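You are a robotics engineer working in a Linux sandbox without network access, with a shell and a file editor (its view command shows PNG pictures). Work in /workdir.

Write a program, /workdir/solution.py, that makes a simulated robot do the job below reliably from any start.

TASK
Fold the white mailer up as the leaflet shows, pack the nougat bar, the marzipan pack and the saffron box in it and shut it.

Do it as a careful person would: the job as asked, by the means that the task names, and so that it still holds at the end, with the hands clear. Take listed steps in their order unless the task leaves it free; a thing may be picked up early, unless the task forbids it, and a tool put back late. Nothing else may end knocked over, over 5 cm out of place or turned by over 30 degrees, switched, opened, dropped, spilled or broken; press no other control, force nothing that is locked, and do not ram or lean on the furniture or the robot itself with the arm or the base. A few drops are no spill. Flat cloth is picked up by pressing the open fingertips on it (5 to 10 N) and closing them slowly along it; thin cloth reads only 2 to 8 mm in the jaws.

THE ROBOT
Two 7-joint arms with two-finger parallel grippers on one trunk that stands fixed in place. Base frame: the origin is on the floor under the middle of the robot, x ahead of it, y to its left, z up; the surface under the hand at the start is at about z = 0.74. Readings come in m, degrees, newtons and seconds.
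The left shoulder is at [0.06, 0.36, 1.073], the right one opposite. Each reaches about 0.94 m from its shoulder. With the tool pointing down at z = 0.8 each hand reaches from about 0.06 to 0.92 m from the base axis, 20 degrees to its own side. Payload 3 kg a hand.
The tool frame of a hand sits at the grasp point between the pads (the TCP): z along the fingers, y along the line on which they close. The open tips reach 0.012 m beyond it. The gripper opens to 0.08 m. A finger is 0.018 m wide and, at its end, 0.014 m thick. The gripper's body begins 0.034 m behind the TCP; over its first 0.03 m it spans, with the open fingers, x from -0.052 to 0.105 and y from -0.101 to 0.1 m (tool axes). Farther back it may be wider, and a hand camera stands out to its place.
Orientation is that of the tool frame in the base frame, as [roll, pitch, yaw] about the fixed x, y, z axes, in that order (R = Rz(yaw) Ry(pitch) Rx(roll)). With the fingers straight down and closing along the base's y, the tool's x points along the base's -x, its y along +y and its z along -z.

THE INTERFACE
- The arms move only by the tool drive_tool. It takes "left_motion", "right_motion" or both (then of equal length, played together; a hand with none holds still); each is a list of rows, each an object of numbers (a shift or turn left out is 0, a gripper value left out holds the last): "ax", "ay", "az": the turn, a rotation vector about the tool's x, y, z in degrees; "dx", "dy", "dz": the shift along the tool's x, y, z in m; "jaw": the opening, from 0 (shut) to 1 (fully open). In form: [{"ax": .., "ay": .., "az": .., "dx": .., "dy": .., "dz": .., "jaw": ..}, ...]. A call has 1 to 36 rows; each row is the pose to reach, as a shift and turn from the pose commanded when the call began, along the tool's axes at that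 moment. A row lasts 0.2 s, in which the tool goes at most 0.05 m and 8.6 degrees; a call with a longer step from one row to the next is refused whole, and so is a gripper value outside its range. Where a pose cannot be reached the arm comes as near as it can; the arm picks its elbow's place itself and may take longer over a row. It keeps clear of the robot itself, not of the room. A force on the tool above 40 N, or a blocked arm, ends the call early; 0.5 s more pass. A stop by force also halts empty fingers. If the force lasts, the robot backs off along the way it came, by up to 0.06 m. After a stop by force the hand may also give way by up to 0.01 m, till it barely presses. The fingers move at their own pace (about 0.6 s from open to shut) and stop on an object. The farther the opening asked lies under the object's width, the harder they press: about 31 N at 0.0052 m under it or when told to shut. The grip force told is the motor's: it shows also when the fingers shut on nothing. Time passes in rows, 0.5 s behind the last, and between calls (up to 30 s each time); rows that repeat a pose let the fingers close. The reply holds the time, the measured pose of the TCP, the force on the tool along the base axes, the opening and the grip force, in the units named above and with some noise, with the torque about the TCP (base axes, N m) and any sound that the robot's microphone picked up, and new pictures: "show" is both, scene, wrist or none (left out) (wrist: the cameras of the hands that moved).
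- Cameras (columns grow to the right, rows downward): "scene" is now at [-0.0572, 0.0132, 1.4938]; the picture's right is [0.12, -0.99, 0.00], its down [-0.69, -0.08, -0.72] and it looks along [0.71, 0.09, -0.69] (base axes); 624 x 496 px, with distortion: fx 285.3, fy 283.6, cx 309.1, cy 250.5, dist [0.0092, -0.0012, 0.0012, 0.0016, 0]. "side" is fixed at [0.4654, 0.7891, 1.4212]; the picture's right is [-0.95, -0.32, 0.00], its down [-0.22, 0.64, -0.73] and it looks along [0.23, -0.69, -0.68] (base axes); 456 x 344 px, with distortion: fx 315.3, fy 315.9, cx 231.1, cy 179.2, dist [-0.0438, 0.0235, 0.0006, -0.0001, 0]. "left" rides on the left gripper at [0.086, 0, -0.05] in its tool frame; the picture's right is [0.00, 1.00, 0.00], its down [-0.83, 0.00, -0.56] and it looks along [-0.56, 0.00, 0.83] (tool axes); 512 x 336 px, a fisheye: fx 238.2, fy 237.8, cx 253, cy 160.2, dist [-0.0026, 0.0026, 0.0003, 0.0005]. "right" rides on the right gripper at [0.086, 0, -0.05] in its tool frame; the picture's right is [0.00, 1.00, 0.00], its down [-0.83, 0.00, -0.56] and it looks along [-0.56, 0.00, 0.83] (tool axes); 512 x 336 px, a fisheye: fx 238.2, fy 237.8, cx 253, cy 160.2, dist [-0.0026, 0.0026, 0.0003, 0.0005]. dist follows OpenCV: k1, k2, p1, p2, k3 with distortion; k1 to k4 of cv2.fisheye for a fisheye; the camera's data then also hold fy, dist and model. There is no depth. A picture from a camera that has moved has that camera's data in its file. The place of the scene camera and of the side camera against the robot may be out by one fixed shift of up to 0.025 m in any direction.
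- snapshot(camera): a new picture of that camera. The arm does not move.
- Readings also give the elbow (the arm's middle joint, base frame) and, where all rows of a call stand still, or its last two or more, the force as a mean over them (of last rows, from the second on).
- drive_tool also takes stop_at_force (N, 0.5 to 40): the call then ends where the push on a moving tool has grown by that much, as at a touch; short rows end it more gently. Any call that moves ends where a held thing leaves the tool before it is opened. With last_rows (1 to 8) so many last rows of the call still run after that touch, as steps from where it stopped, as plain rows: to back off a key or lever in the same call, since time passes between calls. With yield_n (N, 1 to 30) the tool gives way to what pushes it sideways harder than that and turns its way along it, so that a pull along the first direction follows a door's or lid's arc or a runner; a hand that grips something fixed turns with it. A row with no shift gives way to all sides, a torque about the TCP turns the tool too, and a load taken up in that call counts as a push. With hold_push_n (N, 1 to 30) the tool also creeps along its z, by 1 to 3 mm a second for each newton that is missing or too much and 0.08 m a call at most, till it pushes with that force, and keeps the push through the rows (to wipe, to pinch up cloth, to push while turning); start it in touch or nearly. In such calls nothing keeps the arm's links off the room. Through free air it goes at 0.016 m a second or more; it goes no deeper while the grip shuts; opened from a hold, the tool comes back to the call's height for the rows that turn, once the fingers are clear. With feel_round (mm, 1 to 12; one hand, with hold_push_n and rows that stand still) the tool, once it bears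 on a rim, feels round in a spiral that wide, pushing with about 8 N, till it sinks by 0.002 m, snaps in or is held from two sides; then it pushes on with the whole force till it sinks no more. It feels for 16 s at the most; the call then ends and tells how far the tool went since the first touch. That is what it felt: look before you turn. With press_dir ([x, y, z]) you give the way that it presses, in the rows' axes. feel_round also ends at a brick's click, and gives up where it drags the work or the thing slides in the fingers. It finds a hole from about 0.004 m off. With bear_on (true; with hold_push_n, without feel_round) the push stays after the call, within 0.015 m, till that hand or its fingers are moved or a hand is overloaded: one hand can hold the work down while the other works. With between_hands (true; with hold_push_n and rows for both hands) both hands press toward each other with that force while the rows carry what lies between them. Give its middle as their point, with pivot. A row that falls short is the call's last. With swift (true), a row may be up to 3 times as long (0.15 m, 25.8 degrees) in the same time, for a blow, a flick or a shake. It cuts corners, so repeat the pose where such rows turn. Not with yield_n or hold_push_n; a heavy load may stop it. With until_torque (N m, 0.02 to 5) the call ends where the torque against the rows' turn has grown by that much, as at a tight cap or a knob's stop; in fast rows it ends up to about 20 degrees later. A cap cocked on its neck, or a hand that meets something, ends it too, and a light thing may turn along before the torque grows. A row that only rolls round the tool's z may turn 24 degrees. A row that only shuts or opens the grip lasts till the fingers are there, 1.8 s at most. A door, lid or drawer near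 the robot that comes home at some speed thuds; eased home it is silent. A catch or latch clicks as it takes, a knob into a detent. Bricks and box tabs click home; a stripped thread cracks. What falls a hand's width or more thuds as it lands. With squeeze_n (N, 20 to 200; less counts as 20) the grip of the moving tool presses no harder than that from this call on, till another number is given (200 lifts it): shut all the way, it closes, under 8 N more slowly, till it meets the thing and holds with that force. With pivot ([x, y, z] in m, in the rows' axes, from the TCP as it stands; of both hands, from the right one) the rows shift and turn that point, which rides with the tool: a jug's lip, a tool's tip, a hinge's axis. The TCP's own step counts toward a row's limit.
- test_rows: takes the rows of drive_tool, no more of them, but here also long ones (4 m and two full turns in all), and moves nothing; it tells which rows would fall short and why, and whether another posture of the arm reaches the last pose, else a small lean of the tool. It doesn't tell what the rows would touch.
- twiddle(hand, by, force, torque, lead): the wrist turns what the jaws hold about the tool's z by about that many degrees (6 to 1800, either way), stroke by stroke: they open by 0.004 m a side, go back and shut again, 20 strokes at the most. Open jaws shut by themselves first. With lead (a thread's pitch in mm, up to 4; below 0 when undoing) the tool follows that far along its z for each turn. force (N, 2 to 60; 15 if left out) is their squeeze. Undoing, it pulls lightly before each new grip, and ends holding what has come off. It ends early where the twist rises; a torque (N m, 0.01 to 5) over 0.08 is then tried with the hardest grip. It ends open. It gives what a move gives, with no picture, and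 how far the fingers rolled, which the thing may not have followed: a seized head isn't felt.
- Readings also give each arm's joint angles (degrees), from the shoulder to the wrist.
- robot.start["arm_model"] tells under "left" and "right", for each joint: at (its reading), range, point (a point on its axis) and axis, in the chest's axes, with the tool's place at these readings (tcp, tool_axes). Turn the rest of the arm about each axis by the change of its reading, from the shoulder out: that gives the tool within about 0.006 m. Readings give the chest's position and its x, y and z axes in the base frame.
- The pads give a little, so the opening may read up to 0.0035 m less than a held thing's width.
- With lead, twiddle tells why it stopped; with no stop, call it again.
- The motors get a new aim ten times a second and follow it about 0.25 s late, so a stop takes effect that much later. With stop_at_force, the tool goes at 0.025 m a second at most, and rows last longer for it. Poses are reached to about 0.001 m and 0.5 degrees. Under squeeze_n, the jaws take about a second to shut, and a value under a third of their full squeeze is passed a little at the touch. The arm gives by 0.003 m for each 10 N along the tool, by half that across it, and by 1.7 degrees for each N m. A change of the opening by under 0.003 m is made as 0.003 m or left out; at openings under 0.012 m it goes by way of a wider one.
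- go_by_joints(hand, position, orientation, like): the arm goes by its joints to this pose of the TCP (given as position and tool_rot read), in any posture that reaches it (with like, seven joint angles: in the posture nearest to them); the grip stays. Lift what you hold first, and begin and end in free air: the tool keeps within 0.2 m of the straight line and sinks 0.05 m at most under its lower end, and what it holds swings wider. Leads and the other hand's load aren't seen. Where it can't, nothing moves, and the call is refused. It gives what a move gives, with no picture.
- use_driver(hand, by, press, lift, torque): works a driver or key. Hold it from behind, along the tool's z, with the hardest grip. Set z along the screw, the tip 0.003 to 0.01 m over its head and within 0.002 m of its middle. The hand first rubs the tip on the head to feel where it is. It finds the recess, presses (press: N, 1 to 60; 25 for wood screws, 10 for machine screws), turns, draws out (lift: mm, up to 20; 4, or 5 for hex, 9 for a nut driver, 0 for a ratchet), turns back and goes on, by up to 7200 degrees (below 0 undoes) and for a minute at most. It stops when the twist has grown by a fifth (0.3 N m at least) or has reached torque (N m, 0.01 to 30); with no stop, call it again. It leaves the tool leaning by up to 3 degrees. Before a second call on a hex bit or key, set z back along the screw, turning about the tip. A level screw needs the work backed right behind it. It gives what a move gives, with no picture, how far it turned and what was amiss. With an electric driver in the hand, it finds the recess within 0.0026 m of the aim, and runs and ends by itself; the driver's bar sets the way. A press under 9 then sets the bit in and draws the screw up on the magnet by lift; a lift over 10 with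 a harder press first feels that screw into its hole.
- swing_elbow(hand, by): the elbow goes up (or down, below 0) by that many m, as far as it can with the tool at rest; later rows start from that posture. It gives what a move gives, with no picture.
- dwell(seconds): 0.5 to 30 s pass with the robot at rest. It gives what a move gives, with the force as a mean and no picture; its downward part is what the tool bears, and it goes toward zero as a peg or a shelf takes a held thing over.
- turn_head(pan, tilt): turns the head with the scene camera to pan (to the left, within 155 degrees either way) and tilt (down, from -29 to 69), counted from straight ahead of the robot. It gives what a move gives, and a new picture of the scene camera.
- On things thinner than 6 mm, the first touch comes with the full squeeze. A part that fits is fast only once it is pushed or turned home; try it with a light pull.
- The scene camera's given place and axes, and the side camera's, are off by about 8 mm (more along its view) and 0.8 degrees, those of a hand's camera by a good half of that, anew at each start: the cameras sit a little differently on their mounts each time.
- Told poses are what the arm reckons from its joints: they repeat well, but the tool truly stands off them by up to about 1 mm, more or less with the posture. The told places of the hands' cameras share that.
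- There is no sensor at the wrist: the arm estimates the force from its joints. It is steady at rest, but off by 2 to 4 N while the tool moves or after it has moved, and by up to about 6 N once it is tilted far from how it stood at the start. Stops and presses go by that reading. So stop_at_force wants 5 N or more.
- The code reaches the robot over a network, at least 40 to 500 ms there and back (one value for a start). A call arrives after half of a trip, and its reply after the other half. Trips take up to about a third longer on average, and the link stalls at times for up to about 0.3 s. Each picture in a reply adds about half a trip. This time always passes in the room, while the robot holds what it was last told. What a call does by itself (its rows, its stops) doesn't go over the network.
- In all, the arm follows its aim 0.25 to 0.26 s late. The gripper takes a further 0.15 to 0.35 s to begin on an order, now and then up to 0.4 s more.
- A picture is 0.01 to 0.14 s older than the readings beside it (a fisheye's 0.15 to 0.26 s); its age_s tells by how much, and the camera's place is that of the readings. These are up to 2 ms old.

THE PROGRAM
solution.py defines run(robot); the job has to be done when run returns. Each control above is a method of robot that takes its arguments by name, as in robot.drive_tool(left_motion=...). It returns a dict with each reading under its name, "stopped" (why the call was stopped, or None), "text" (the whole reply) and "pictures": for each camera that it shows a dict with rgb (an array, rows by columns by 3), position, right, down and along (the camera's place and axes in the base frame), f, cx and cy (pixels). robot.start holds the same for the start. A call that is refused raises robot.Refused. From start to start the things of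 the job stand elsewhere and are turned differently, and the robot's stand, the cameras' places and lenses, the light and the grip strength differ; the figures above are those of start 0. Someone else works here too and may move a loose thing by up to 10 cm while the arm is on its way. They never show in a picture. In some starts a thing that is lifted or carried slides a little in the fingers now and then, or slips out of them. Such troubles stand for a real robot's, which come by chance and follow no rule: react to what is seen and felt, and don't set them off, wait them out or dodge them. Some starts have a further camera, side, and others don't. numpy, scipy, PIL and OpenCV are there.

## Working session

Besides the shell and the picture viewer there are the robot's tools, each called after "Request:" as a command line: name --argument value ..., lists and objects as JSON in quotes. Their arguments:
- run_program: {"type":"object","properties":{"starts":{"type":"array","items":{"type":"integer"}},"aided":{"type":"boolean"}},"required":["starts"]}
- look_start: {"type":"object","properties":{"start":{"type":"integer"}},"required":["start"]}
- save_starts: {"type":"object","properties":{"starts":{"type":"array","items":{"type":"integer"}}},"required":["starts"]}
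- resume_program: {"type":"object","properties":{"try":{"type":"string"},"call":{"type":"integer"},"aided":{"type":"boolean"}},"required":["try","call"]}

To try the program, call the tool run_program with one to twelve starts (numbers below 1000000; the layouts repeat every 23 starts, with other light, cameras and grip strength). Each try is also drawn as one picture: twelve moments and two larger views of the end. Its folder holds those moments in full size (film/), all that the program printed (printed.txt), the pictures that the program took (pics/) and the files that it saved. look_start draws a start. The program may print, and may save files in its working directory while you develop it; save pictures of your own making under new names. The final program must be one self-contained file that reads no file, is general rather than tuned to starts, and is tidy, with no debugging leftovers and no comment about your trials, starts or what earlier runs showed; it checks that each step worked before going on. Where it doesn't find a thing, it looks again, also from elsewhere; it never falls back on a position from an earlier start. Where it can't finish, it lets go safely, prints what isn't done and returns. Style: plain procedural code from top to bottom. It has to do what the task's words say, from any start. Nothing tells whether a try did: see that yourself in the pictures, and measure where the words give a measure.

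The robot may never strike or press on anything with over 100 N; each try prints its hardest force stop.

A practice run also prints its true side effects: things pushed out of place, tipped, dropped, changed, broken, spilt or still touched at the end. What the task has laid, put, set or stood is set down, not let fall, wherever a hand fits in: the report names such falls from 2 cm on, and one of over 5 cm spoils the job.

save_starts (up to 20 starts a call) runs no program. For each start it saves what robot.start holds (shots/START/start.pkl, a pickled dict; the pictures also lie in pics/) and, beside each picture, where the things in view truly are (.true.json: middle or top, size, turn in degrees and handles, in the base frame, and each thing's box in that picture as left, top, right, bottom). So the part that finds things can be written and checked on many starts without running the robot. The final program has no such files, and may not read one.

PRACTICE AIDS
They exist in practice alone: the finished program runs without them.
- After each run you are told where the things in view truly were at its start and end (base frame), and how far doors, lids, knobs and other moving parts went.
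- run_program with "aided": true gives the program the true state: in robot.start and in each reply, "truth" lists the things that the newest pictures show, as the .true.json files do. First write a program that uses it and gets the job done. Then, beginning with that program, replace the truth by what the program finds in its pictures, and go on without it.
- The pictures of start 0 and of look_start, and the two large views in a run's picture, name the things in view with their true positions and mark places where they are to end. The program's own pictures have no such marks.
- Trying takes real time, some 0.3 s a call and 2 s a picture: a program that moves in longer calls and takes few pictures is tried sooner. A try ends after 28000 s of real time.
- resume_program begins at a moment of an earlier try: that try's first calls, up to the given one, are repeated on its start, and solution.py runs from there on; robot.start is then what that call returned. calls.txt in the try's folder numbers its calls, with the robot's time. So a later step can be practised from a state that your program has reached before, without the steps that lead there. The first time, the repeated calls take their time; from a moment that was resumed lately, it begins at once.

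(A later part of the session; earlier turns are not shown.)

Request:
run_program --starts '[104,95,108,106,101,103,109,98]' --aided true

```text
start 104: the program ran to its end; ended at 501 s after 231 calls; force stops 0; side effects: none; picture: runs/125_start104/film.png
truly, at the start (base frame, m): white mailer middle [0.618, 0.204, 0.741], turned -2.0 degrees; nougat bar middle [0.508, -0.145, 0.754], turned 110.0 degrees; white mailer inside top [0.618, 0.208, 0.743], turned -2.0 degrees; marzipan pack middle [0.588, -0.116, 0.755], turned 110.0 degrees; saffron box middle [0.668, -0.086, 0.754], turned 110.0 degrees; white mailer left back ear middle [0.501, 0.296, 0.741], turned to 0.0 degrees (shut 90.0, open 0.0); white mailer back wall middle [0.621, 0.294, 0.741], turned to -0.0 degrees (shut 90.0, open 0.0); white mailer left outer wall middle [0.486, 0.208, 0.741], turned to -0.0 degrees (shut 90.0, open 0.0); white mailer left wall top middle [0.449, 0.209, 0.741], turned to 0.0 degrees (shut 90.0, open 0.0); white mailer left lid wing middle [0.511, 0.386, 0.741], turned to 0.0 degrees (shut 90.0, open 0.0); white mailer lid middle [0.623, 0.383, 0.741], turned to -0.0 degrees (shut 90.0, open 0.0); goods tray middle [0.588, -0.116, 0.746], turned 110.0 degrees; white mailer left inner wall middle [0.413, 0.21, 0.741], turned to 0.0 degrees (shut 90.0, open 0.0); white mailer left front ear middle [0.496, 0.119, 0.741], turned to -0.0 degrees (shut 90.0, open 0.0); white mailer front wall middle [0.616, 0.114, 0.741], turned to 0.0 degrees (shut 90.0, open 0.0); white mailer right back ear middle [0.741, 0.289, 0.741], turned to 0.0 degrees (shut 90.0, open 0.0)
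truly, at the end (base frame, m): white mailer middle [0.589, 0.16, 0.741], turned -92.0 degrees; nougat bar middle [0.508, -0.145, 0.754], turned 110.0 degrees; white mailer inside top [0.593, 0.16, 0.743], turned -92.0 degrees; marzipan pack middle [0.594, 0.189, 0.752], turned -2.0 degrees; saffron box middle [0.668, -0.086, 0.754], turned 110.0 degrees; white mailer left wall top middle [0.592, 0.255, 0.809], turned to 88.4 degrees (shut 90.0, open 0.0); white mailer lid middle [0.692, 0.157, 0.839], turned to -55.3 degrees (shut 90.0, open 0.0); white mailer front wall middle [0.532, 0.162, 0.775], turned to 89.4 degrees (shut 90.0, open 0.0); white mailer left inner wall middle [0.592, 0.251, 0.776], turned to 91.0 degrees (shut 90.0, open 0.0); white mailer back wall middle [0.646, 0.158, 0.775], turned to 89.3 degrees (shut 90.0, open 0.0); white mailer left outer wall middle [0.592, 0.258, 0.775], turned to 89.6 degrees (shut 90.0, open 0.0); white mailer left front ear middle [0.56, 0.256, 0.774], turned to 89.5 degrees (shut 90.0, open 0.0); white mailer left back ear middle [0.624, 0.254, 0.774], turned to 89.5 degrees (shut 90.0, open 0.0); white mailer left lid wing middle [0.695, 0.269, 0.84], turned to 1.0 degrees (shut 90.0, open 0.0); white mailer right wall top middle [0.586, 0.065, 0.808], turned to 91.4 degrees (shut 90.0, open 0.0); white mailer right inner wall middle [0.586, 0.069, 0.775], turned to 88.0 degrees (shut 90.0, open 0.0)
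truly, parts that move: white mailer left back ear turns from 90 (shut) to 0 (open) degrees: 0 at the start, 0 to 121.7 on the way, 89.5 at the end; white mailer back wall turns from 90 (shut) to 0 (open) degrees: -0 at the start, -0 to 91.9 on the way, 89.3 at the end; white mailer left outer wall turns from 90 (shut) to 0 (open) degrees: -0 at the start, -0 to 90.4 on the way, 89.6 at the end; white mailer left wall top turns from 90 (shut) to 0 (open) degrees: 0 at the start, 0 to 90.3 on the way, 88.4 at the end; white mailer left lid wing turns from 90 (shut) to 0 (open) degrees: 0 at the start, -0.2 to 1.9 on the way, 1 at the end; white mailer lid turns from 90 (shut) to 0 (open) degrees: -0 at the start, -87.2 to 15.2 on the way, -55.3 at the end; white mailer left inner wall turns from 90 (shut) to 0 (open) degrees: 0 at the start, 0 to 111.6 on the way, 91 at the end; white mailer left front ear turns from 90 (shut) to 0 (open) degrees: -0 at the start, -36.2 to 161.8 on the way, 89.5 at the end
Stopped: made up. Not done: packing the goods, folding the wings, folding the flap, shutting the lid.

start 95: the program ran to its end; ended at 404 s after 193 calls; force stops 0; side effects: none; picture: runs/125_start95/film.png
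truly, at the start (base frame, m): white mailer middle [0.572, 0.283, 0.741], turned -124.0 degrees; nougat bar middle [0.518, -0.031, 0.754], turned 44.0 degrees; white mailer inside top [0.575, 0.281, 0.743], turned -124.0 degrees; marzipan pack middle [0.577, -0.092, 0.755], turned 44.0 degrees; saffron box middle [0.637, -0.153, 0.754], turned 44.0 degrees; goods tray middle [0.577, -0.092, 0.746], turned 44.0 degrees; white mailer left outer wall middle [0.645, 0.393, 0.741], turned to -0.0 degrees (shut 90.0, open 0.0); white mailer left front ear middle [0.565, 0.432, 0.741], turned to -0.0 degrees (shut 90.0, open 0.0); white mailer left wall top middle [0.665, 0.424, 0.741], turned to 0.0 degrees (shut 90.0, open 0.0); white mailer front wall middle [0.497, 0.333, 0.741], turned to 0.0 degrees (shut 90.0, open 0.0); white mailer left back ear middle [0.712, 0.334, 0.741], turned to 0.0 degrees (shut 90.0, open 0.0); white mailer back wall middle [0.647, 0.233, 0.741], turned to -0.0 degrees (shut 90.0, open 0.0); white mailer left inner wall middle [0.685, 0.454, 0.741], turned to 0.0 degrees (shut 90.0, open 0.0); white mailer left lid wing middle [0.782, 0.277, 0.741], turned to 0.0 degrees (shut 90.0, open 0.0); white mailer right front ear middle [0.432, 0.232, 0.741], turned to -0.0 degrees (shut 90.0, open 0.0); white mailer right outer wall middle [0.499, 0.173, 0.741], turned to -0.0 degrees (shut 90.0, open 0.0)
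truly, at the end (base frame, m): white mailer middle [0.605, 0.177, 0.741], turned 100.0 degrees; nougat bar middle [0.518, -0.031, 0.754], turned 44.0 degrees; white mailer inside top [0.601, 0.177, 0.743], turned 100.0 degrees; marzipan pack middle [0.577, -0.092, 0.755], turned 44.0 degrees; saffron box middle [0.637, -0.153, 0.754], turned 44.0 degrees; white mailer left wall top middle [0.622, 0.084, 0.809], turned to 88.6 degrees (shut 90.0, open 0.0); white mailer right front ear middle [0.619, 0.277, 0.774], turned to 88.1 degrees (shut 90.0, open 0.0); white mailer right back ear middle [0.556, 0.266, 0.774], turned to 88.1 degrees (shut 90.0, open 0.0); white mailer right lid wing middle [0.483, 0.269, 0.839], turned to 0.1 degrees (shut 90.0, open 0.0); white mailer left front ear middle [0.653, 0.09, 0.774], turned to 89.5 degrees (shut 90.0, open 0.0); white mailer left outer wall middle [0.622, 0.081, 0.775], turned to 89.6 degrees (shut 90.0, open 0.0); white mailer left inner wall middle [0.621, 0.088, 0.776], turned to 90.8 degrees (shut 90.0, open 0.0); white mailer right outer wall middle [0.581, 0.307, 0.742], turned to 0.1 degrees (shut 90.0, open 0.0); white mailer left back ear middle [0.59, 0.078, 0.774], turned to 89.5 degrees (shut 90.0, open 0.0); white mailer lid middle [0.503, 0.159, 0.839], turned to -55.5 degrees (shut 90.0, open 0.0); white mailer front wall middle [0.661, 0.188, 0.775], turned to 89.3 degrees (shut 90.0, open 0.0)
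truly, parts that move: white mailer left outer wall turns from 90 (shut) to 0 (open) degrees: -0 at the start, -0 to 90.4 on the way, 89.6 at the end; white mailer left front ear turns from 90 (shut) to 0 (open) degrees: -0 at the start, -33.3 to 161.7 on the way, 89.5 at the end; white mailer left wall top turns from 90 (shut) to 0 (open) degrees: 0 at the start, -0.1 to 94.6 on the way, 88.6 at the end; white mailer front wall turns from 90 (shut) to 0 (open) degrees: 0 at the start, 0 to 151.1 on the way, 89.3 at the end; white mailer left back ear turns from 90 (shut) to 0 (open) degrees: 0 at the start, 0 to 119.1 on the way, 89.5 at the end; white mailer back wall turns from 90 (shut) to 0 (open) degrees: -0 at the start, -0 to 91.5 on the way, 89.2 at the end; white mailer left inner wall turns from 90 (shut) to 0 (open) degrees: 0 at the start, -0.1 to 109.6 on the way, 90.8 at the end; white mailer left lid wing turns from 90 (shut) to 0 (open) degrees: 0 at the start, 0 to 2.9 on the way, 1.3 at the end
Stopped: the tabs of the right wall did not click in. Not done: rolling in the right wall, packing the goods, folding the wings, folding the flap, shutting the lid.

start 108: the program ran to its end; ended at 688 s after 297 calls; force stops 0; side effects: none; picture: runs/125_start108/film.png
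truly, at the start (base frame, m): white mailer middle [0.499, 0.045, 0.741], turned -124.0 degrees; nougat bar middle [0.481, -0.235, 0.754], turned 59.0 degrees; white mailer inside top [0.502, 0.043, 0.743], turned -124.0 degrees; marzipan pack middle [0.554, -0.278, 0.755], turned 59.0 degrees; saffron box middle [0.627, -0.322, 0.754], turned 59.0 degrees; goods tray middle [0.554, -0.278, 0.746], turned 59.0 degrees; white mailer left outer wall middle [0.573, 0.155, 0.741], turned to -0.0 degrees (shut 90.0, open 0.0); white mailer left wall top middle [0.594, 0.185, 0.741], turned to 0.0 degrees (shut 90.0, open 0.0); white mailer left back ear middle [0.64, 0.095, 0.741], turned to 0.0 degrees (shut 90.0, open 0.0); white mailer left front ear middle [0.493, 0.194, 0.741], turned to -0.0 degrees (shut 90.0, open 0.0); white mailer left inner wall middle [0.614, 0.215, 0.741], turned to 0.0 degrees (shut 90.0, open 0.0); white mailer back wall middle [0.574, -0.005, 0.741], turned to -0.0 degrees (shut 90.0, open 0.0); white mailer front wall middle [0.425, 0.096, 0.741], turned to 0.0 degrees (shut 90.0, open 0.0); white mailer left lid wing middle [0.71, 0.038, 0.741], turned to 0.0 degrees (shut 90.0, open 0.0); white mailer right lid wing middle [0.584, -0.147, 0.741], turned to 0.0 degrees (shut 90.0, open 0.0); white mailer lid middle [0.647, -0.055, 0.741], turned to -0.0 degrees (shut 90.0, open 0.0)
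truly, at the end (base frame, m): white mailer middle [0.55, 0.078, 0.741], turned -92.0 degrees; nougat bar middle [0.556, 0.076, 0.769], turned 89.0 degrees; white mailer inside top [0.554, 0.078, 0.743], turned -92.0 degrees; marzipan pack middle [0.554, 0.111, 0.752], turned -1.0 degrees; saffron box middle [0.542, 0.039, 0.751], turned 0.0 degrees; white mailer right wall top middle [0.547, -0.017, 0.808], turned to 92.2 degrees (shut 90.0, open 0.0); white mailer lid middle [0.55, 0.078, 0.807], turned to 90.8 degrees (shut 90.0, open 0.0); white mailer right lid wing middle [0.549, -0.009, 0.782], turned to 89.1 degrees (shut 90.0, open 0.0); white mailer right inner wall middle [0.547, -0.013, 0.775], turned to 87.2 degrees (shut 90.0, open 0.0); white mailer right outer wall middle [0.547, -0.02, 0.775], turned to 89.6 degrees (shut 90.0, open 0.0); white mailer right front ear middle [0.516, -0.016, 0.774], turned to 89.5 degrees (shut 90.0, open 0.0); white mailer right back ear middle [0.578, -0.018, 0.773], turned to 89.5 degrees (shut 90.0, open 0.0); white mailer tuck flap middle [0.496, 0.08, 0.775], turned to 88.9 degrees (shut 90.0, open 0.0); white mailer front wall middle [0.493, 0.08, 0.775], turned to 89.3 degrees (shut 90.0, open 0.0); white mailer back wall middle [0.606, 0.077, 0.775], turned to 91.1 degrees (shut 90.0, open 0.0); white mailer left wall top middle [0.553, 0.174, 0.808], turned to 91.0 degrees (shut 90.0, open 0.0)
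truly, parts that move: white mailer left outer wall turns from 90 (shut) to 0 (open) degrees: -0 at the start, -0 to 90.4 on the way, 89.6 at the end; white mailer left wall top turns from 90 (shut) to 0 (open) degrees: 0 at the start, 0 to 91.1 on the way, 91 at the end; white mailer left back ear turns from 90 (shut) to 0 (open) degrees: 0 at the start, 0 to 121.8 on the way, 89.5 at the end; white mailer left front ear turns from 90 (shut) to 0 (open) degrees: -0 at the start, -36.7 to 162.7 on the way, 89.5 at the end; white mailer left inner wall turns from 90 (shut) to 0 (open) degrees: 0 at the start, 0 to 105.9 on the way, 88.4 at the end; white mailer back wall turns from 90 (shut) to 0 (open) degrees: -0 at the start, -0 to 92.1 on the way, 91.1 at the end; white mailer front wall turns from 90 (shut) to 0 (open) degrees: 0 at the start, 0 to 152.1 on the way, 89.3 at the end; white mailer left lid wing turns from 90 (shut) to 0 (open) degrees: 0 at the start, -0.1 to 91.6 on the way, 89.1 at the end
The mailer is folded, packed and shut.

start 106: the program ran to its end; ended at 686 s after 304 calls; force stops 0; side effects: none; picture: runs/125_start106/film.png
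truly, at the start (base frame, m): white mailer middle [0.574, 0.238, 0.741], turned 25.0 degrees; nougat bar middle [0.481, -0.03, 0.754], turned -10.0 degrees; white mailer inside top [0.573, 0.242, 0.743], turned 25.0 degrees; marzipan pack middle [0.466, -0.114, 0.755], turned -10.0 degrees; saffron box middle [0.452, -0.198, 0.754], turned -10.0 degrees; white mailer left back ear middle [0.428, 0.268, 0.741], turned to 0.0 degrees (shut 90.0, open 0.0); white mailer back wall middle [0.536, 0.32, 0.741], turned to -0.0 degrees (shut 90.0, open 0.0); white mailer left lid wing middle [0.398, 0.353, 0.741], turned to 0.0 degrees (shut 90.0, open 0.0); white mailer lid middle [0.499, 0.4, 0.741], turned to -0.0 degrees (shut 90.0, open 0.0); white mailer left outer wall middle [0.455, 0.183, 0.741], turned to -0.0 degrees (shut 90.0, open 0.0); goods tray middle [0.466, -0.114, 0.746], turned -10.0 degrees; white mailer left wall top middle [0.421, 0.167, 0.741], turned to 0.0 degrees (shut 90.0, open 0.0); white mailer left inner wall middle [0.388, 0.152, 0.741], turned to 0.0 degrees (shut 90.0, open 0.0); white mailer tuck flap middle [0.463, 0.477, 0.741], turned to -0.0 degrees (shut 90.0, open 0.0); white mailer right back ear middle [0.646, 0.369, 0.741], turned to 0.0 degrees (shut 90.0, open 0.0); white mailer left front ear middle [0.503, 0.107, 0.741], turned to -0.0 degrees (shut 90.0, open 0.0)
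truly, at the end (base frame, m): white mailer middle [0.439, 0.183, 0.741], turned -91.0 degrees; nougat bar middle [0.445, 0.181, 0.769], turned 88.0 degrees; white mailer inside top [0.443, 0.183, 0.743], turned -91.0 degrees; marzipan pack middle [0.443, 0.216, 0.752], turned -1.0 degrees; saffron box middle [0.432, 0.145, 0.751], turned -2.0 degrees; white mailer right wall top middle [0.437, 0.088, 0.808], turned to 90.9 degrees (shut 90.0, open 0.0); white mailer lid middle [0.44, 0.183, 0.806], turned to 91.0 degrees (shut 90.0, open 0.0); white mailer right lid wing middle [0.439, 0.095, 0.782], turned to 89.1 degrees (shut 90.0, open 0.0); white mailer right inner wall middle [0.438, 0.091, 0.775], turned to 88.5 degrees (shut 90.0, open 0.0); white mailer right outer wall middle [0.437, 0.084, 0.775], turned to 89.6 degrees (shut 90.0, open 0.0); white mailer right front ear middle [0.406, 0.088, 0.774], turned to 89.5 degrees (shut 90.0, open 0.0); white mailer right back ear middle [0.468, 0.087, 0.773], turned to 89.5 degrees (shut 90.0, open 0.0); white mailer tuck flap middle [0.385, 0.184, 0.774], turned to 88.6 degrees (shut 90.0, open 0.0); white mailer front wall middle [0.382, 0.184, 0.775], turned to 89.3 degrees (shut 90.0, open 0.0); white mailer back wall middle [0.495, 0.182, 0.775], turned to 91.1 degrees (shut 90.0, open 0.0); white mailer left wall top middle [0.441, 0.278, 0.809], turned to 89.8 degrees (shut 90.0, open 0.0)
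truly, parts that move: white mailer left back ear turns from 90 (shut) to 0 (open) degrees: 0 at the start, 0 to 122.2 on the way, 89.5 at the end; white mailer back wall turns from 90 (shut) to 0 (open) degrees: -0 at the start, -0 to 91.7 on the way, 91.1 at the end; white mailer left lid wing turns from 90 (shut) to 0 (open) degrees: 0 at the start, -0.4 to 91 on the way, 89.1 at the end; white mailer lid turns from 90 (shut) to 0 (open) degrees: -0 at the start, -88.7 to 91 on the way, 91 at the end; white mailer left outer wall turns from 90 (shut) to 0 (open) degrees: -0 at the start, -0 to 90.4 on the way, 89.6 at the end; white mailer left wall top turns from 90 (shut) to 0 (open) degrees: 0 at the start, 0 to 97.9 on the way, 89.8 at the end; white mailer left inner wall turns from 90 (shut) to 0 (open) degrees: 0 at the start, 0 to 111.5 on the way, 89.6 at the end; white mailer tuck flap turns from 90 (shut) to 0 (open) degrees: -0 at the start, -0 to 152.8 on the way, 88.6 at the end
The mailer is folded, packed and shut.

start 101: the program ran to its end; ended at 671 s after 307 calls; force stops 0; side effects: none; picture: runs/125_start101/film.png
truly, at the start (base frame, m): white mailer middle [0.608, 0.164, 0.741], turned 40.0 degrees; nougat bar middle [0.639, -0.324, 0.754], turned -153.0 degrees; white mailer inside top [0.605, 0.167, 0.743], turned 40.0 degrees; marzipan pack middle [0.601, -0.248, 0.755], turned -153.0 degrees; saffron box middle [0.562, -0.172, 0.754], turned -153.0 degrees; white mailer left back ear middle [0.459, 0.155, 0.741], turned to 0.0 degrees (shut 90.0, open 0.0); white mailer back wall middle [0.55, 0.233, 0.741], turned to -0.0 degrees (shut 90.0, open 0.0); white mailer left lid wing middle [0.408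, 0.23, 0.741], turned to 0.0 degrees (shut 90.0, open 0.0); white mailer lid middle [0.493, 0.301, 0.741], turned to -0.0 degrees (shut 90.0, open 0.0); white mailer left outer wall middle [0.506, 0.08, 0.741], turned to -0.0 degrees (shut 90.0, open 0.0); goods tray middle [0.601, -0.248, 0.746], turned -153.0 degrees; white mailer tuck flap middle [0.439, 0.366, 0.741], turned to -0.0 degrees (shut 90.0, open 0.0); white mailer left wall top middle [0.478, 0.056, 0.741], turned to 0.0 degrees (shut 90.0, open 0.0); white mailer right lid wing middle [0.579, 0.373, 0.741], turned to 0.0 degrees (shut 90.0, open 0.0); white mailer right back ear middle [0.643, 0.309, 0.741], turned to 0.0 degrees (shut 90.0, open 0.0); white mailer left inner wall middle [0.45, 0.033, 0.741], turned to 0.0 degrees (shut 90.0, open 0.0)
truly, at the end (base frame, m): white mailer middle [0.572, 0.101, 0.741], turned -92.0 degrees; nougat bar middle [0.577, 0.099, 0.769], turned -92.0 degrees; white mailer inside top [0.576, 0.101, 0.743], turned -92.0 degrees; marzipan pack middle [0.577, 0.134, 0.752], turned 178.0 degrees; saffron box middle [0.565, 0.061, 0.751], turned 180.0 degrees; white mailer right wall top middle [0.568, 0.006, 0.808], turned to 90.6 degrees (shut 90.0, open 0.0); white mailer lid middle [0.572, 0.101, 0.806], turned to 91.0 degrees (shut 90.0, open 0.0); white mailer right lid wing middle [0.57, 0.013, 0.782], turned to 89.1 degrees (shut 90.0, open 0.0); white mailer right inner wall middle [0.568, 0.009, 0.775], turned to 88.7 degrees (shut 90.0, open 0.0); white mailer right outer wall middle [0.568, 0.002, 0.775], turned to 89.6 degrees (shut 90.0, open 0.0); white mailer right front ear middle [0.536, 0.007, 0.774], turned to 89.5 degrees (shut 90.0, open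 0.0); white mailer right back ear middle [0.599, 0.004, 0.773], turned to 89.5 degrees (shut 90.0, open 0.0); white mailer tuck flap middle [0.518, 0.103, 0.774], turned to 88.6 degrees (shut 90.0, open 0.0); white mailer front wall middle [0.515, 0.103, 0.775], turned to 89.3 degrees (shut 90.0, open 0.0); white mailer back wall middle [0.628, 0.098, 0.775], turned to 91.1 degrees (shut 90.0, open 0.0); white mailer left wall top middle [0.576, 0.196, 0.809], turned to 89.9 degrees (shut 90.0, open 0.0)
truly, parts that move: white mailer left back ear turns from 90 (shut) to 0 (open) degrees: 0 at the start, 0 to 123.6 on the way, 89.5 at the end; white mailer back wall turns from 90 (shut) to 0 (open) degrees: -0 at the start, -0 to 91.6 on the way, 91.1 at the end; white mailer left lid wing turns from 90 (shut) to 0 (open) degrees: 0 at the start, 0 to 90.7 on the way, 89.1 at the end; white mailer lid turns from 90 (shut) to 0 (open) degrees: -0 at the start, -88.3 to 91 on the way, 91 at the end; white mailer left outer wall turns from 90 (shut) to 0 (open) degrees: -0 at the start, -0 to 90.4 on the way, 89.6 at the end; white mailer tuck flap turns from 90 (shut) to 0 (open) degrees: -0 at the start, -0 to 153.1 on the way, 88.6 at the end; white mailer left wall top turns from 90 (shut) to 0 (open) degrees: 0 at the start, 0 to 97.8 on the way, 89.9 at the end; white mailer right lid wing turns from 90 (shut) to 0 (open) degrees: 0 at the start, -1.9 to 95.1 on the way, 89.1 at the end
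The mailer is folded, packed and shut.

start 103: the program ran to its end; ended at 592 s after 305 calls; force stops 1, the hardest at 46 N; side effects: none; picture: runs/125_start103/film.png
truly, at the start (base frame, m): white mailer middle [0.582, -0.038, 0.741], turned 39.0 degrees; nougat bar middle [0.558, -0.394, 0.754], turned 138.0 degrees; white mailer inside top [0.58, -0.035, 0.743], turned 39.0 degrees; marzipan pack middle [0.615, -0.331, 0.755], turned 138.0 degrees; saffron box middle [0.672, -0.269, 0.754], turned 138.0 degrees; goods tray middle [0.615, -0.331, 0.746], turned 138.0 degrees; white mailer left lid wing middle [0.383, 0.031, 0.741], turned to 0.0 degrees (shut 90.0, open 0.0); white mailer lid middle [0.47, 0.101, 0.741], turned to -0.0 degrees (shut 90.0, open 0.0); white mailer left back ear middle [0.433, -0.044, 0.741], turned to 0.0 degrees (shut 90.0, open 0.0); white mailer back wall middle [0.526, 0.032, 0.741], turned to -0.0 degrees (shut 90.0, open 0.0); white mailer tuck flap middle [0.417, 0.167, 0.741], turned to -0.0 degrees (shut 90.0, open 0.0); white mailer left outer wall middle [0.479, -0.121, 0.741], turned to -0.0 degrees (shut 90.0, open 0.0); white mailer left front ear middle [0.544, -0.182, 0.741], turned to -0.0 degrees (shut 90.0, open 0.0); white mailer left wall top middle [0.451, -0.144, 0.741], turned to 0.0 degrees (shut 90.0, open 0.0); white mailer right lid wing middle [0.558, 0.171, 0.741], turned to 0.0 degrees (shut 90.0, open 0.0); white mailer left inner wall middle [0.422, -0.167, 0.741], turned to 0.0 degrees (shut 90.0, open 0.0)
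truly, at the end (base frame, m): white mailer middle [0.607, 0.019, 0.741], turned -90.0 degrees; nougat bar middle [0.614, 0.016, 0.769], turned -90.0 degrees; white mailer inside top [0.611, 0.019, 0.743], turned -90.0 degrees; marzipan pack middle [0.611, 0.054, 0.752], turned 179.0 degrees; saffron box middle [0.599, -0.02, 0.751], turned -180.0 degrees; white mailer right wall top middle [0.608, -0.077, 0.808], turned to 91.2 degrees (shut 90.0, open 0.0); white mailer lid middle [0.608, 0.019, 0.806], turned to 91.3 degrees (shut 90.0, open 0.0); white mailer right lid wing middle [0.609, -0.069, 0.781], turned to 89.1 degrees (shut 90.0, open 0.0); white mailer right inner wall middle [0.607, -0.073, 0.775], turned to 88.2 degrees (shut 90.0, open 0.0); white mailer right outer wall middle [0.608, -0.08, 0.775], turned to 89.6 degrees (shut 90.0, open 0.0); white mailer right front ear middle [0.576, -0.077, 0.774], turned to 89.5 degrees (shut 90.0, open 0.0); white mailer right back ear middle [0.638, -0.077, 0.773], turned to 89.5 degrees (shut 90.0, open 0.0); white mailer front wall middle [0.55, 0.018, 0.775], turned to 89.2 degrees (shut 90.0, open 0.0); white mailer tuck flap middle [0.553, 0.018, 0.774], turned to 88.4 degrees (shut 90.0, open 0.0); white mailer back wall middle [0.663, 0.019, 0.775], turned to 91.1 degrees (shut 90.0, open 0.0); white mailer left wall top middle [0.607, 0.114, 0.809], turned to 90.1 degrees (shut 90.0, open 0.0)
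truly, parts that move: white mailer left lid wing turns from 90 (shut) to 0 (open) degrees: 0 at the start, -1 to 90.4 on the way, 89.1 at the end; white mailer lid turns from 90 (shut) to 0 (open) degrees: -0 at the start, -88.8 to 91.3 on the way, 91.3 at the end; white mailer left back ear turns from 90 (shut) to 0 (open) degrees: 0 at the start, 0 to 122.5 on the way, 89.5 at the end; white mailer back wall turns from 90 (shut) to 0 (open) degrees: -0 at the start, -0 to 92.2 on the way, 91.1 at the end; white mailer tuck flap turns from 90 (shut) to 0 (open) degrees: -0 at the start, -0 to 152.7 on the way, 88.4 at the end; white mailer left outer wall turns from 90 (shut) to 0 (open) degrees: -0 at the start, -0 to 90.4 on the way, 89.6 at the end; white mailer left front ear turns from 90 (shut) to 0 (open) degrees: -0 at the start, -35.5 to 160.1 on the way, 89.5 at the end; white mailer left wall top turns from 90 (shut) to 0 (open) degrees: 0 at the start, -2 to 90.3 on the way, 90.1 at the end
The mailer is folded, packed and shut.

start 109: the program ran to its end; ended at 661 s after 315 calls; force stops 0; side effects: none; picture: runs/125_start109/film.png
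truly, at the start (base frame, m): white mailer middle [0.501, 0.309, 0.741], turned -67.0 degrees; nougat bar middle [0.732, -0.16, 0.754], turned -103.0 degrees; white mailer inside top [0.505, 0.311, 0.743], turned -67.0 degrees; marzipan pack middle [0.649, -0.14, 0.755], turned -103.0 degrees; saffron box middle [0.566, -0.121, 0.754], turned -103.0 degrees; white mailer back wall middle [0.585, 0.344, 0.741], turned to -0.0 degrees (shut 90.0, open 0.0); white mailer right back ear middle [0.629, 0.233, 0.741], turned to 0.0 degrees (shut 90.0, open 0.0); white mailer right outer wall middle [0.552, 0.187, 0.741], turned to -0.0 degrees (shut 90.0, open 0.0); white mailer right wall top middle [0.567, 0.153, 0.741], turned to 0.0 degrees (shut 90.0, open 0.0); white mailer lid middle [0.666, 0.378, 0.741], turned to -0.0 degrees (shut 90.0, open 0.0); white mailer front wall middle [0.419, 0.274, 0.741], turned to 0.0 degrees (shut 90.0, open 0.0); white mailer right lid wing middle [0.709, 0.275, 0.741], turned to 0.0 degrees (shut 90.0, open 0.0); white mailer right front ear middle [0.466, 0.164, 0.741], turned to -0.0 degrees (shut 90.0, open 0.0); white mailer left back ear middle [0.537, 0.454, 0.741], turned to 0.0 degrees (shut 90.0, open 0.0); white mailer right inner wall middle [0.581, 0.12, 0.741], turned to 0.0 degrees (shut 90.0, open 0.0); white mailer left outer wall middle [0.45, 0.431, 0.741], turned to -0.0 degrees (shut 90.0, open 0.0)
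truly, at the end (base frame, m): white mailer middle [0.569, 0.127, 0.741], turned -91.0 degrees; nougat bar middle [0.574, 0.124, 0.769], turned -91.0 degrees; white mailer inside top [0.573, 0.127, 0.743], turned -91.0 degrees; marzipan pack middle [0.573, 0.162, 0.752], turned 179.0 degrees; saffron box middle [0.561, 0.089, 0.751], turned -177.0 degrees; white mailer left wall top middle [0.571, 0.222, 0.808], turned to 90.6 degrees (shut 90.0, open 0.0); white mailer lid middle [0.569, 0.127, 0.806], turned to 91.2 degrees (shut 90.0, open 0.0); white mailer left lid wing middle [0.572, 0.215, 0.782], turned to 89.1 degrees (shut 90.0, open 0.0); white mailer left inner wall middle [0.571, 0.219, 0.775], turned to 88.8 degrees (shut 90.0, open 0.0); white mailer left outer wall middle [0.571, 0.226, 0.775], turned to 89.6 degrees (shut 90.0, open 0.0); white mailer left front ear middle [0.539, 0.223, 0.774], turned to 89.5 degrees (shut 90.0, open 0.0); white mailer left back ear middle [0.602, 0.222, 0.773], turned to 89.5 degrees (shut 90.0, open 0.0); white mailer tuck flap middle [0.515, 0.129, 0.774], turned to 88.4 degrees (shut 90.0, open 0.0); white mailer front wall middle [0.512, 0.129, 0.775], turned to 89.3 degrees (shut 90.0, open 0.0); white mailer back wall middle [0.625, 0.126, 0.775], turned to 91.1 degrees (shut 90.0, open 0.0); white mailer right wall top middle [0.567, 0.032, 0.808], turned to 90.7 degrees (shut 90.0, open 0.0)
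truly, parts that move: white mailer back wall turns from 90 (shut) to 0 (open) degrees: -0 at the start, -0 to 92.1 on the way, 91.1 at the end; white mailer right back ear turns from 90 (shut) to 0 (open) degrees: 0 at the start, -0.4 to 172 on the way, 89.5 at the end; white mailer right outer wall turns from 90 (shut) to 0 (open) degrees: -0 at the start, -0 to 90.2 on the way, 89.6 at the end; white mailer right wall top turns from 90 (shut) to 0 (open) degrees: 0 at the start, 0 to 98.3 on the way, 90.7 at the end; white mailer lid turns from 90 (shut) to 0 (open) degrees: -0 at the start, -87.2 to 91.2 on the way, 91.2 at the end; white mailer front wall turns from 90 (shut) to 0 (open) degrees: 0 at the start, 0 to 151.7 on the way, 89.3 at the end; white mailer right lid wing turns from 90 (shut) to 0 (open) degrees: 0 at the start, 0 to 96.2 on the way, 89.1 at the end; white mailer right front ear turns from 90 (shut) to 0 (open) degrees: -0 at the start, -35.3 to 171.3 on the way, 89.5 at the end
The mailer is folded, packed and shut.

start 98: the program ran to its end; ended at 635 s after 319 calls; force stops 0; side effects: none; picture: runs/125_start98/film.png
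truly, at the start (base frame, m): white mailer middle [0.555, 0.249, 0.741], turned -98.0 degrees; nougat bar middle [0.699, -0.276, 0.754], turned -156.0 degrees; white mailer inside top [0.559, 0.249, 0.743], turned -98.0 degrees; marzipan pack middle [0.664, -0.198, 0.755], turned -156.0 degrees; saffron box middle [0.629, -0.12, 0.754], turned -156.0 degrees; goods tray middle [0.664, -0.198, 0.746], turned -156.0 degrees; white mailer front wall middle [0.466, 0.261, 0.741], turned to 0.0 degrees (shut 90.0, open 0.0); white mailer right outer wall middle [0.538, 0.118, 0.741], turned to -0.0 degrees (shut 90.0, open 0.0); white mailer right front ear middle [0.451, 0.142, 0.741], turned to -0.0 degrees (shut 90.0, open 0.0); white mailer back wall middle [0.644, 0.237, 0.741], turned to -0.0 degrees (shut 90.0, open 0.0); white mailer right wall top middle [0.533, 0.082, 0.741], turned to 0.0 degrees (shut 90.0, open 0.0); white mailer right back ear middle [0.627, 0.118, 0.741], turned to 0.0 degrees (shut 90.0, open 0.0); white mailer left front ear middle [0.483, 0.38, 0.741], turned to -0.0 degrees (shut 90.0, open 0.0); white mailer left outer wall middle [0.572, 0.38, 0.741], turned to -0.0 degrees (shut 90.0, open 0.0); white mailer right inner wall middle [0.528, 0.046, 0.741], turned to 0.0 degrees (shut 90.0, open 0.0); white mailer left back ear middle [0.659, 0.356, 0.741], turned to 0.0 degrees (shut 90.0, open 0.0)
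truly, at the end (base frame, m): white mailer middle [0.583, 0.126, 0.741], turned -91.0 degrees; nougat bar middle [0.588, 0.125, 0.769], turned -90.0 degrees; white mailer inside top [0.587, 0.126, 0.743], turned -91.0 degrees; marzipan pack middle [0.587, 0.16, 0.752], turned 179.0 degrees; saffron box middle [0.575, 0.088, 0.751], turned -177.0 degrees; white mailer left wall top middle [0.584, 0.221, 0.809], turned to 90.1 degrees (shut 90.0, open 0.0); white mailer lid middle [0.583, 0.126, 0.806], turned to 91.2 degrees (shut 90.0, open 0.0); white mailer left lid wing middle [0.585, 0.214, 0.782], turned to 89.1 degrees (shut 90.0, open 0.0); white mailer left inner wall middle [0.584, 0.218, 0.776], turned to 89.3 degrees (shut 90.0, open 0.0); white mailer left outer wall middle [0.584, 0.225, 0.775], turned to 89.6 degrees (shut 90.0, open 0.0); white mailer left front ear middle [0.552, 0.222, 0.774], turned to 89.5 degrees (shut 90.0, open 0.0); white mailer left back ear middle [0.615, 0.221, 0.773], turned to 89.5 degrees (shut 90.0, open 0.0); white mailer front wall middle [0.526, 0.127, 0.775], turned to 89.3 degrees (shut 90.0, open 0.0); white mailer tuck flap middle [0.529, 0.127, 0.774], turned to 88.4 degrees (shut 90.0, open 0.0); white mailer back wall middle [0.639, 0.125, 0.775], turned to 91.1 degrees (shut 90.0, open 0.0); white mailer right wall top middle [0.582, 0.031, 0.808], turned to 90.6 degrees (shut 90.0, open 0.0)
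truly, parts that move: white mailer front wall turns from 90 (shut) to 0 (open) degrees: 0 at the start, 0 to 153.9 on the way, 89.3 at the end; white mailer right outer wall turns from 90 (shut) to 0 (open) degrees: -0 at the start, -0 to 90.2 on the way, 89.6 at the end; white mailer right front ear turns from 90 (shut) to 0 (open) degrees: -0 at the start, -43.5 to 171.7 on the way, 89.5 at the end; white mailer back wall turns from 90 (shut) to 0 (open) degrees: -0 at the start, -0 to 92.1 on the way, 91.1 at the end; white mailer right wall top turns from 90 (shut) to 0 (open) degrees: 0 at the start, 0 to 98.2 on the way, 90.6 at the end; white mailer right back ear turns from 90 (shut) to 0 (open) degrees: 0 at the start, 0 to 172 on the way, 89.5 at the end; white mailer left front ear turns from 90 (shut) to 0 (open) degrees: -0 at the start, -43.5 to 162.1 on the way, 89.5 at the end; white mailer left outer wall turns from 90 (shut) to 0 (open) degrees: -0 at the start, -0 to 90.4 on the way, 89.6 at the end
The mailer is folded, packed and shut.
```

```bash
cd /workdir && ./fin && for f in runs/125*; do echo $f; cat $f/printed.txt | cut -c1-200; grep -A1 "FAULT\|FAIL\| end " $f/log.txt | cut -c1-190; grep -h "passed its\|blocked\|left the tool" $f/moves.txt | sed 's/  */ /g' | cut -c1-220; done
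```

```text
unused top []
1703 lines, longest 139
runs/125_start101
The mailer is folded, packed and shut.
307 end l[-398  -70  279] F[ 3 -2  1] w40 r[ 90 -10 215] F[0 0 1] w0 box [ 1 -1  0] [0 0 0] | FW=89 L=91 TF=89 rW=89 mar[-34   4  12] saf[40 -5 11] nou[ 1  5 29]
169 roll_in/roll_in l[94 -4 31] F[0 1 0] w10 r[-65 -57 45] F[-2 0 1] w3 [ -57 62 66 126 -78 55 -110] [ 27 53 10 82 20 40 -83] stopped in row 3 (left hand): the held thing left the tool; the commanded pose is now the meas
runs/125_start103
The mailer is folded, packed and shut.
305 end l[-399  -87  281] F[1 0 0] w40 r[ 90  -8 215] F[ 1 -1  0] w0 box [ 0 -1  0] [0 0 0] | FW=89 L=91 TF=88 rW=89 mar[-36   4  12] saf[38 -8 11] nou[ 3  7 29]
115 roll_in/roll_in l[ 45 80 210] F[-3 -1 0] w3 r[-94 -4 30] F[ 1 -1 0] w11 [13 26 12 98 6 65 4] [ 49 32 -4 121 5 26 -34] stopped in row 8 (right hand): the held thing left the tool; the commanded pose is now the measure
120 roll_in/roll_in l[ 45 80 208] F[-2 -1 1] w3 r[-93 -3 24] F[ 0 -1 2] w11 [13 26 12 99 6 64 4] [ 48 33 -4 121 5 25 -34] stopped in row 16 (right hand): the force on the tool passed its limit at 46 N (the readings are f
runs/125_start104
Stopped: made up. Not done: packing the goods, folding the wings, folding the flap, shutting the lid.
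135 FAULT slip fold_right_ears
143 slide ok 90/98 was [1 0] -0 err [-1.4  1.3] -0.2 tilt [0 0] est 2  FW=88(-12) L=-54 
--
192 FAULT slip pack_goods
200 slide ok 41/49 was [0 3] -1 err [1.1 6. ] -1.0   FW=89(-8) L=-55 
--
231 end l[-298  -45  270] F[ 1 -1  0] w24 r[-32   1 126] F[-2 -1 -2] w59 box [-3  7  0] [ 0  0 -1] | FW=89 L=-55 mar[-29   4  12]
114 roll_in/roll_in l[ 46 79 210] F[-3 0 1] w3 r[-95 -4 28] F[0 1 0] w9 [ -1 19 18 110 6 60 6] [ 59 39 -10 110 12 32 -44] stopped in row 3 (right hand): the held thing left the tool; the commanded pose is now the measure
runs/125_start106
The mailer is folded, packed and shut.
304 end l[-403   72  281] F[-3 -4 -2] w40 r[ 89  -9 216] F[1 1 0] w0 box [1 0 0] [0 0 0] | FW=89 L=91 TF=89 rW=89 mar[-33   3  12] saf[38 -6 11] nou[ 2  6 29]
115 roll_in/roll_in l[ 45 80 210] F[-2 1 -1] w3 r[-94 -4 29] F[-1 -2 2] w10 [ -7 1 17 134 17 51 13] [ 60 35 -7 116 8 29 -57] stopped in row 3 (right hand): the held thing left the tool; the commanded pose is now the meas
165 roll_in/roll_in l[94 -4 30] F[-1 1 0] w10 r[-63 -57 48] F[0 0 2] w3 [ -67 63 68 134 -82 53 -110] [ 32 51 8 86 22 38 -80] stopped in row 4 (left hand): the held thing left the tool; the commanded pose is now the measu
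runs/125_start108
The mailer is folded, packed and shut.
297 end l[-399  -41  282] F[2 3 0] w40 r[ 90 -11 215] F[-1  0  0] w0 box [ 0 -1  0] [0 0 0] | FW=89 L=91 TF=89 rW=89 mar[-33   3  12] saf[39 -7 11] nou[ 2  6 29]
115 roll_in/roll_in l[ 46 79 211] F[ 1 0 -1] w3 r[-96 -5 29] F[1 1 0] w11 [ 40 26 -22 99 22 67 -7] [ 27 36 18 117 -20 30 -15] stopped in row 3 (right hand): the held thing left the tool; the commanded pose is now the mea
116 roll_in/roll_in l[ 46 79 211] F[2 0 0] w3 r[-96 -5 29] F[ 0 1 -1] w11 [ 40 26 -22 99 22 68 -7] [ 27 36 18 117 -20 30 -15] stopped in row 1 (right hand): the held thing left the tool; the commanded pose is now the mea
163 roll_in/roll_in l[95 -5 30] F[-2 -2 -1] w14 r[-65 -57 44] F[ 0 0 -1] w3 [ -57 64 67 126 -79 56 -110] [ 10 59 32 82 -8 39 -68] stopped in row 1 (left hand): the held thing left the tool; the commanded pose is now the 
runs/125_start109
The mailer is folded, packed and shut.
315 end l[-91 -11 216] F[-1 -2  0] w0 r[458 -39 281] F[-1 -2 -2] w40 box [ 0 -2  0] [0 0 0] | FW=89 L=91 TF=88 lW=89 mar[-35   3  12] saf[39 -7 11] nou[ 3  5 29]
runs/125_start95
Stopped: the tabs of the right wall did not click in. Not done: rolling in the right wall, packing the goods, folding the wings, folding the flap, shutting the lid.
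193 end l[ 95  -5 129] F[-1  1  0] w30 r[-104  -60  136] F[-2  1  1] w30 box [ 0 -2  0] [0 0 0] | FW=89 L=-56
114 roll_in/roll_in l[ 46 78 210] F[-1 0 -1] w3 r[-95 -5 30] F[ 0 -2 2] w13 [ 10 24 4 100 9 66 -7] [ 49 44 0 99 0 37 -25] stopped in row 3 (right hand): the held thing left the tool; the commanded pose is now the measure
runs/125_start98
The mailer is folded, packed and shut.
319 end l[-90 -15 215] F[0 0 1] w0 r[456 -59 279] F[ 0  1 -2] w40 box [-2 -1  0] [0 0 0] | FW=89 L=91 TF=88 lW=89 mar[-34   4  12] saf[39 -7 11] nou[ 1  5 29]
123 roll_in/roll_in l[ 45 79 210] F[0 0 0] w3 r[-95 -4 29] F[ 1 -2 -1] w9 [ 8 22 11 103 7 64 -1] [ 43 38 5 111 -6 32 -23] stopped in row 8 (right hand): the held thing left the tool; the commanded pose is now the measure
```

```bash
cd /workdir && ls && wc -l lib.py see.py plan.py steps.py close.py job.py && cat runs/125_start95/log.txt | tail -60
```

```text
bak120
base.py
close.py
close_bak.py
close_keep.py
col.py
cs.py
dev.py
dq
dry_build.py
dry_src.py
e.py
ed.py
fault_build.py
fin
final_116.py
g0.py
g1.py
g2.py
g3.py
g4.py
g5.py
g6.py
geo.py
hooks.py
ik.py
job.py
k.py
k1.py
k10.py
k11.py
k2.py
k3.py
k4.py
k5.py
k6.py
k7.py
k8.py
k9.py
lay.py
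lay.txt
lg
lib.py
lib081.py
lq
m.png
m1.png
m1.py
m2.png
m2.py
m3.py
m_a.png
m_left.png
m_scene.png
maps
mk
mkdry
mont.py
mv
p1.py
p2.py
p3.py
pics
plan.py
rect.py
runs
see.py
shots
solution.py
spread.py
start0
steps.py
steps081.py
steps082.py
steps_105.py
steps_keep.py
summ.py
t.py
t038.py
t041.py
t042.py
t043.py
t045.py
t1.py
t10.py
t11.py
t2.py
t3.py
t4.py
t5.py
t6.py
t7.py
t8.py
t8a.txt
t8b.txt
t9.py
top.py
v1.py
v2.py
v3.py
v4.py
v5.py
v6.py
v7.py
v8.py
z1.py
  356 lib.py
  267 see.py
  123 plan.py
  520 steps.py
  402 close.py
   35 job.py
 1703 total
9 survey [572 283] -124 err [ 0.9 -0. ] 0.1 [-1.3  4.5  1.2 -0.2  0.5 -0. ] [ -1.5   5.6 -10.7  -0.1   0.4  -0.2]
9 plan [0 0 0] -1 40 [0.3 0.  1. ]
13 blank_unmoved ok 257/263 was [1 0] 0 err [-0.3 -0.2] -0.0    
30 slide [582 128] -20
37 fold_front ok 259/261 was [  1 -17] -1 err [-0.2 -0.7] -0.0 tilt [-10   0] est 10  FW=47 
48 fold_front ok 92/92 was [-3 -8] -0 err [-0.2 -1.4] 0.1 tilt [-5  0] est 3  FW=83 
55 fold_front ok 100/103 was [-1 -2] -0 err [-2.  -3.3] -0.1 tilt [-4  0] est 5  FW=87 
64 fold_back ok 192/225 was [-3  0] -0 err [-1.4  0.6] -0.1   FW=90 rFE=-15(-4) 
74 slide [620 198] -65
79 fold_left_ears ok 132/142 was [0 0] 0 err [-0.2 -0.6] -0.4   FW=90 
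89 ears_in ok 98/120 was [ 0 -1] -1 err [0.9 0.9] 0.2   FW=90 lFE=83(-4) lBE=60 
90 slide [589 126] -15
94 prebend_left ok 172/180 was [0 1] 0 err [ 0.2 -1.2] -0.3   FW=90 lFE=83(-4) 
100 take_flap ok 133/149 was [ 2 -1] -0 err [ 2.4 -1.7] 0.1 tilt [0 2] est 0  FW=90 L=-36(+5) lFE=82(-3) 
128 close_left_side ok 64/99 was [-1 -3] 0 err [-2.7  1.3] 0.4 tilt [1 0] est 0  FW=88 L=-14 
134 fold_flap ok 71/73 was [-1  3] 0 err [-2.6  0.8] -0.0   FW=88 L=-55 
135 slide [604 174] 100
142 fold_right_ears ok 81/83 was [-3  0] -0 err [-4.1  0.6] 0.0   FW=88 L=-55 
145 slide [604 174] 100
149 fold_right_ears ok 86/91 was [-4  0] -0 err [ 0.5 -0. ] 0.2   FW=88 L=-55 
156 ears_in ok 99/120 was [0 0] 0 err [-0.   0.2] 0.2   FW=88 rFE=88(-5) rBE=88 
193 end l[ 95  -5 129] F[-1  1  0] w30 r[-104  -60  136] F[-2  1  1] w30 box [ 0 -2  0] [0 0 0] | FW=89 L=-56
```

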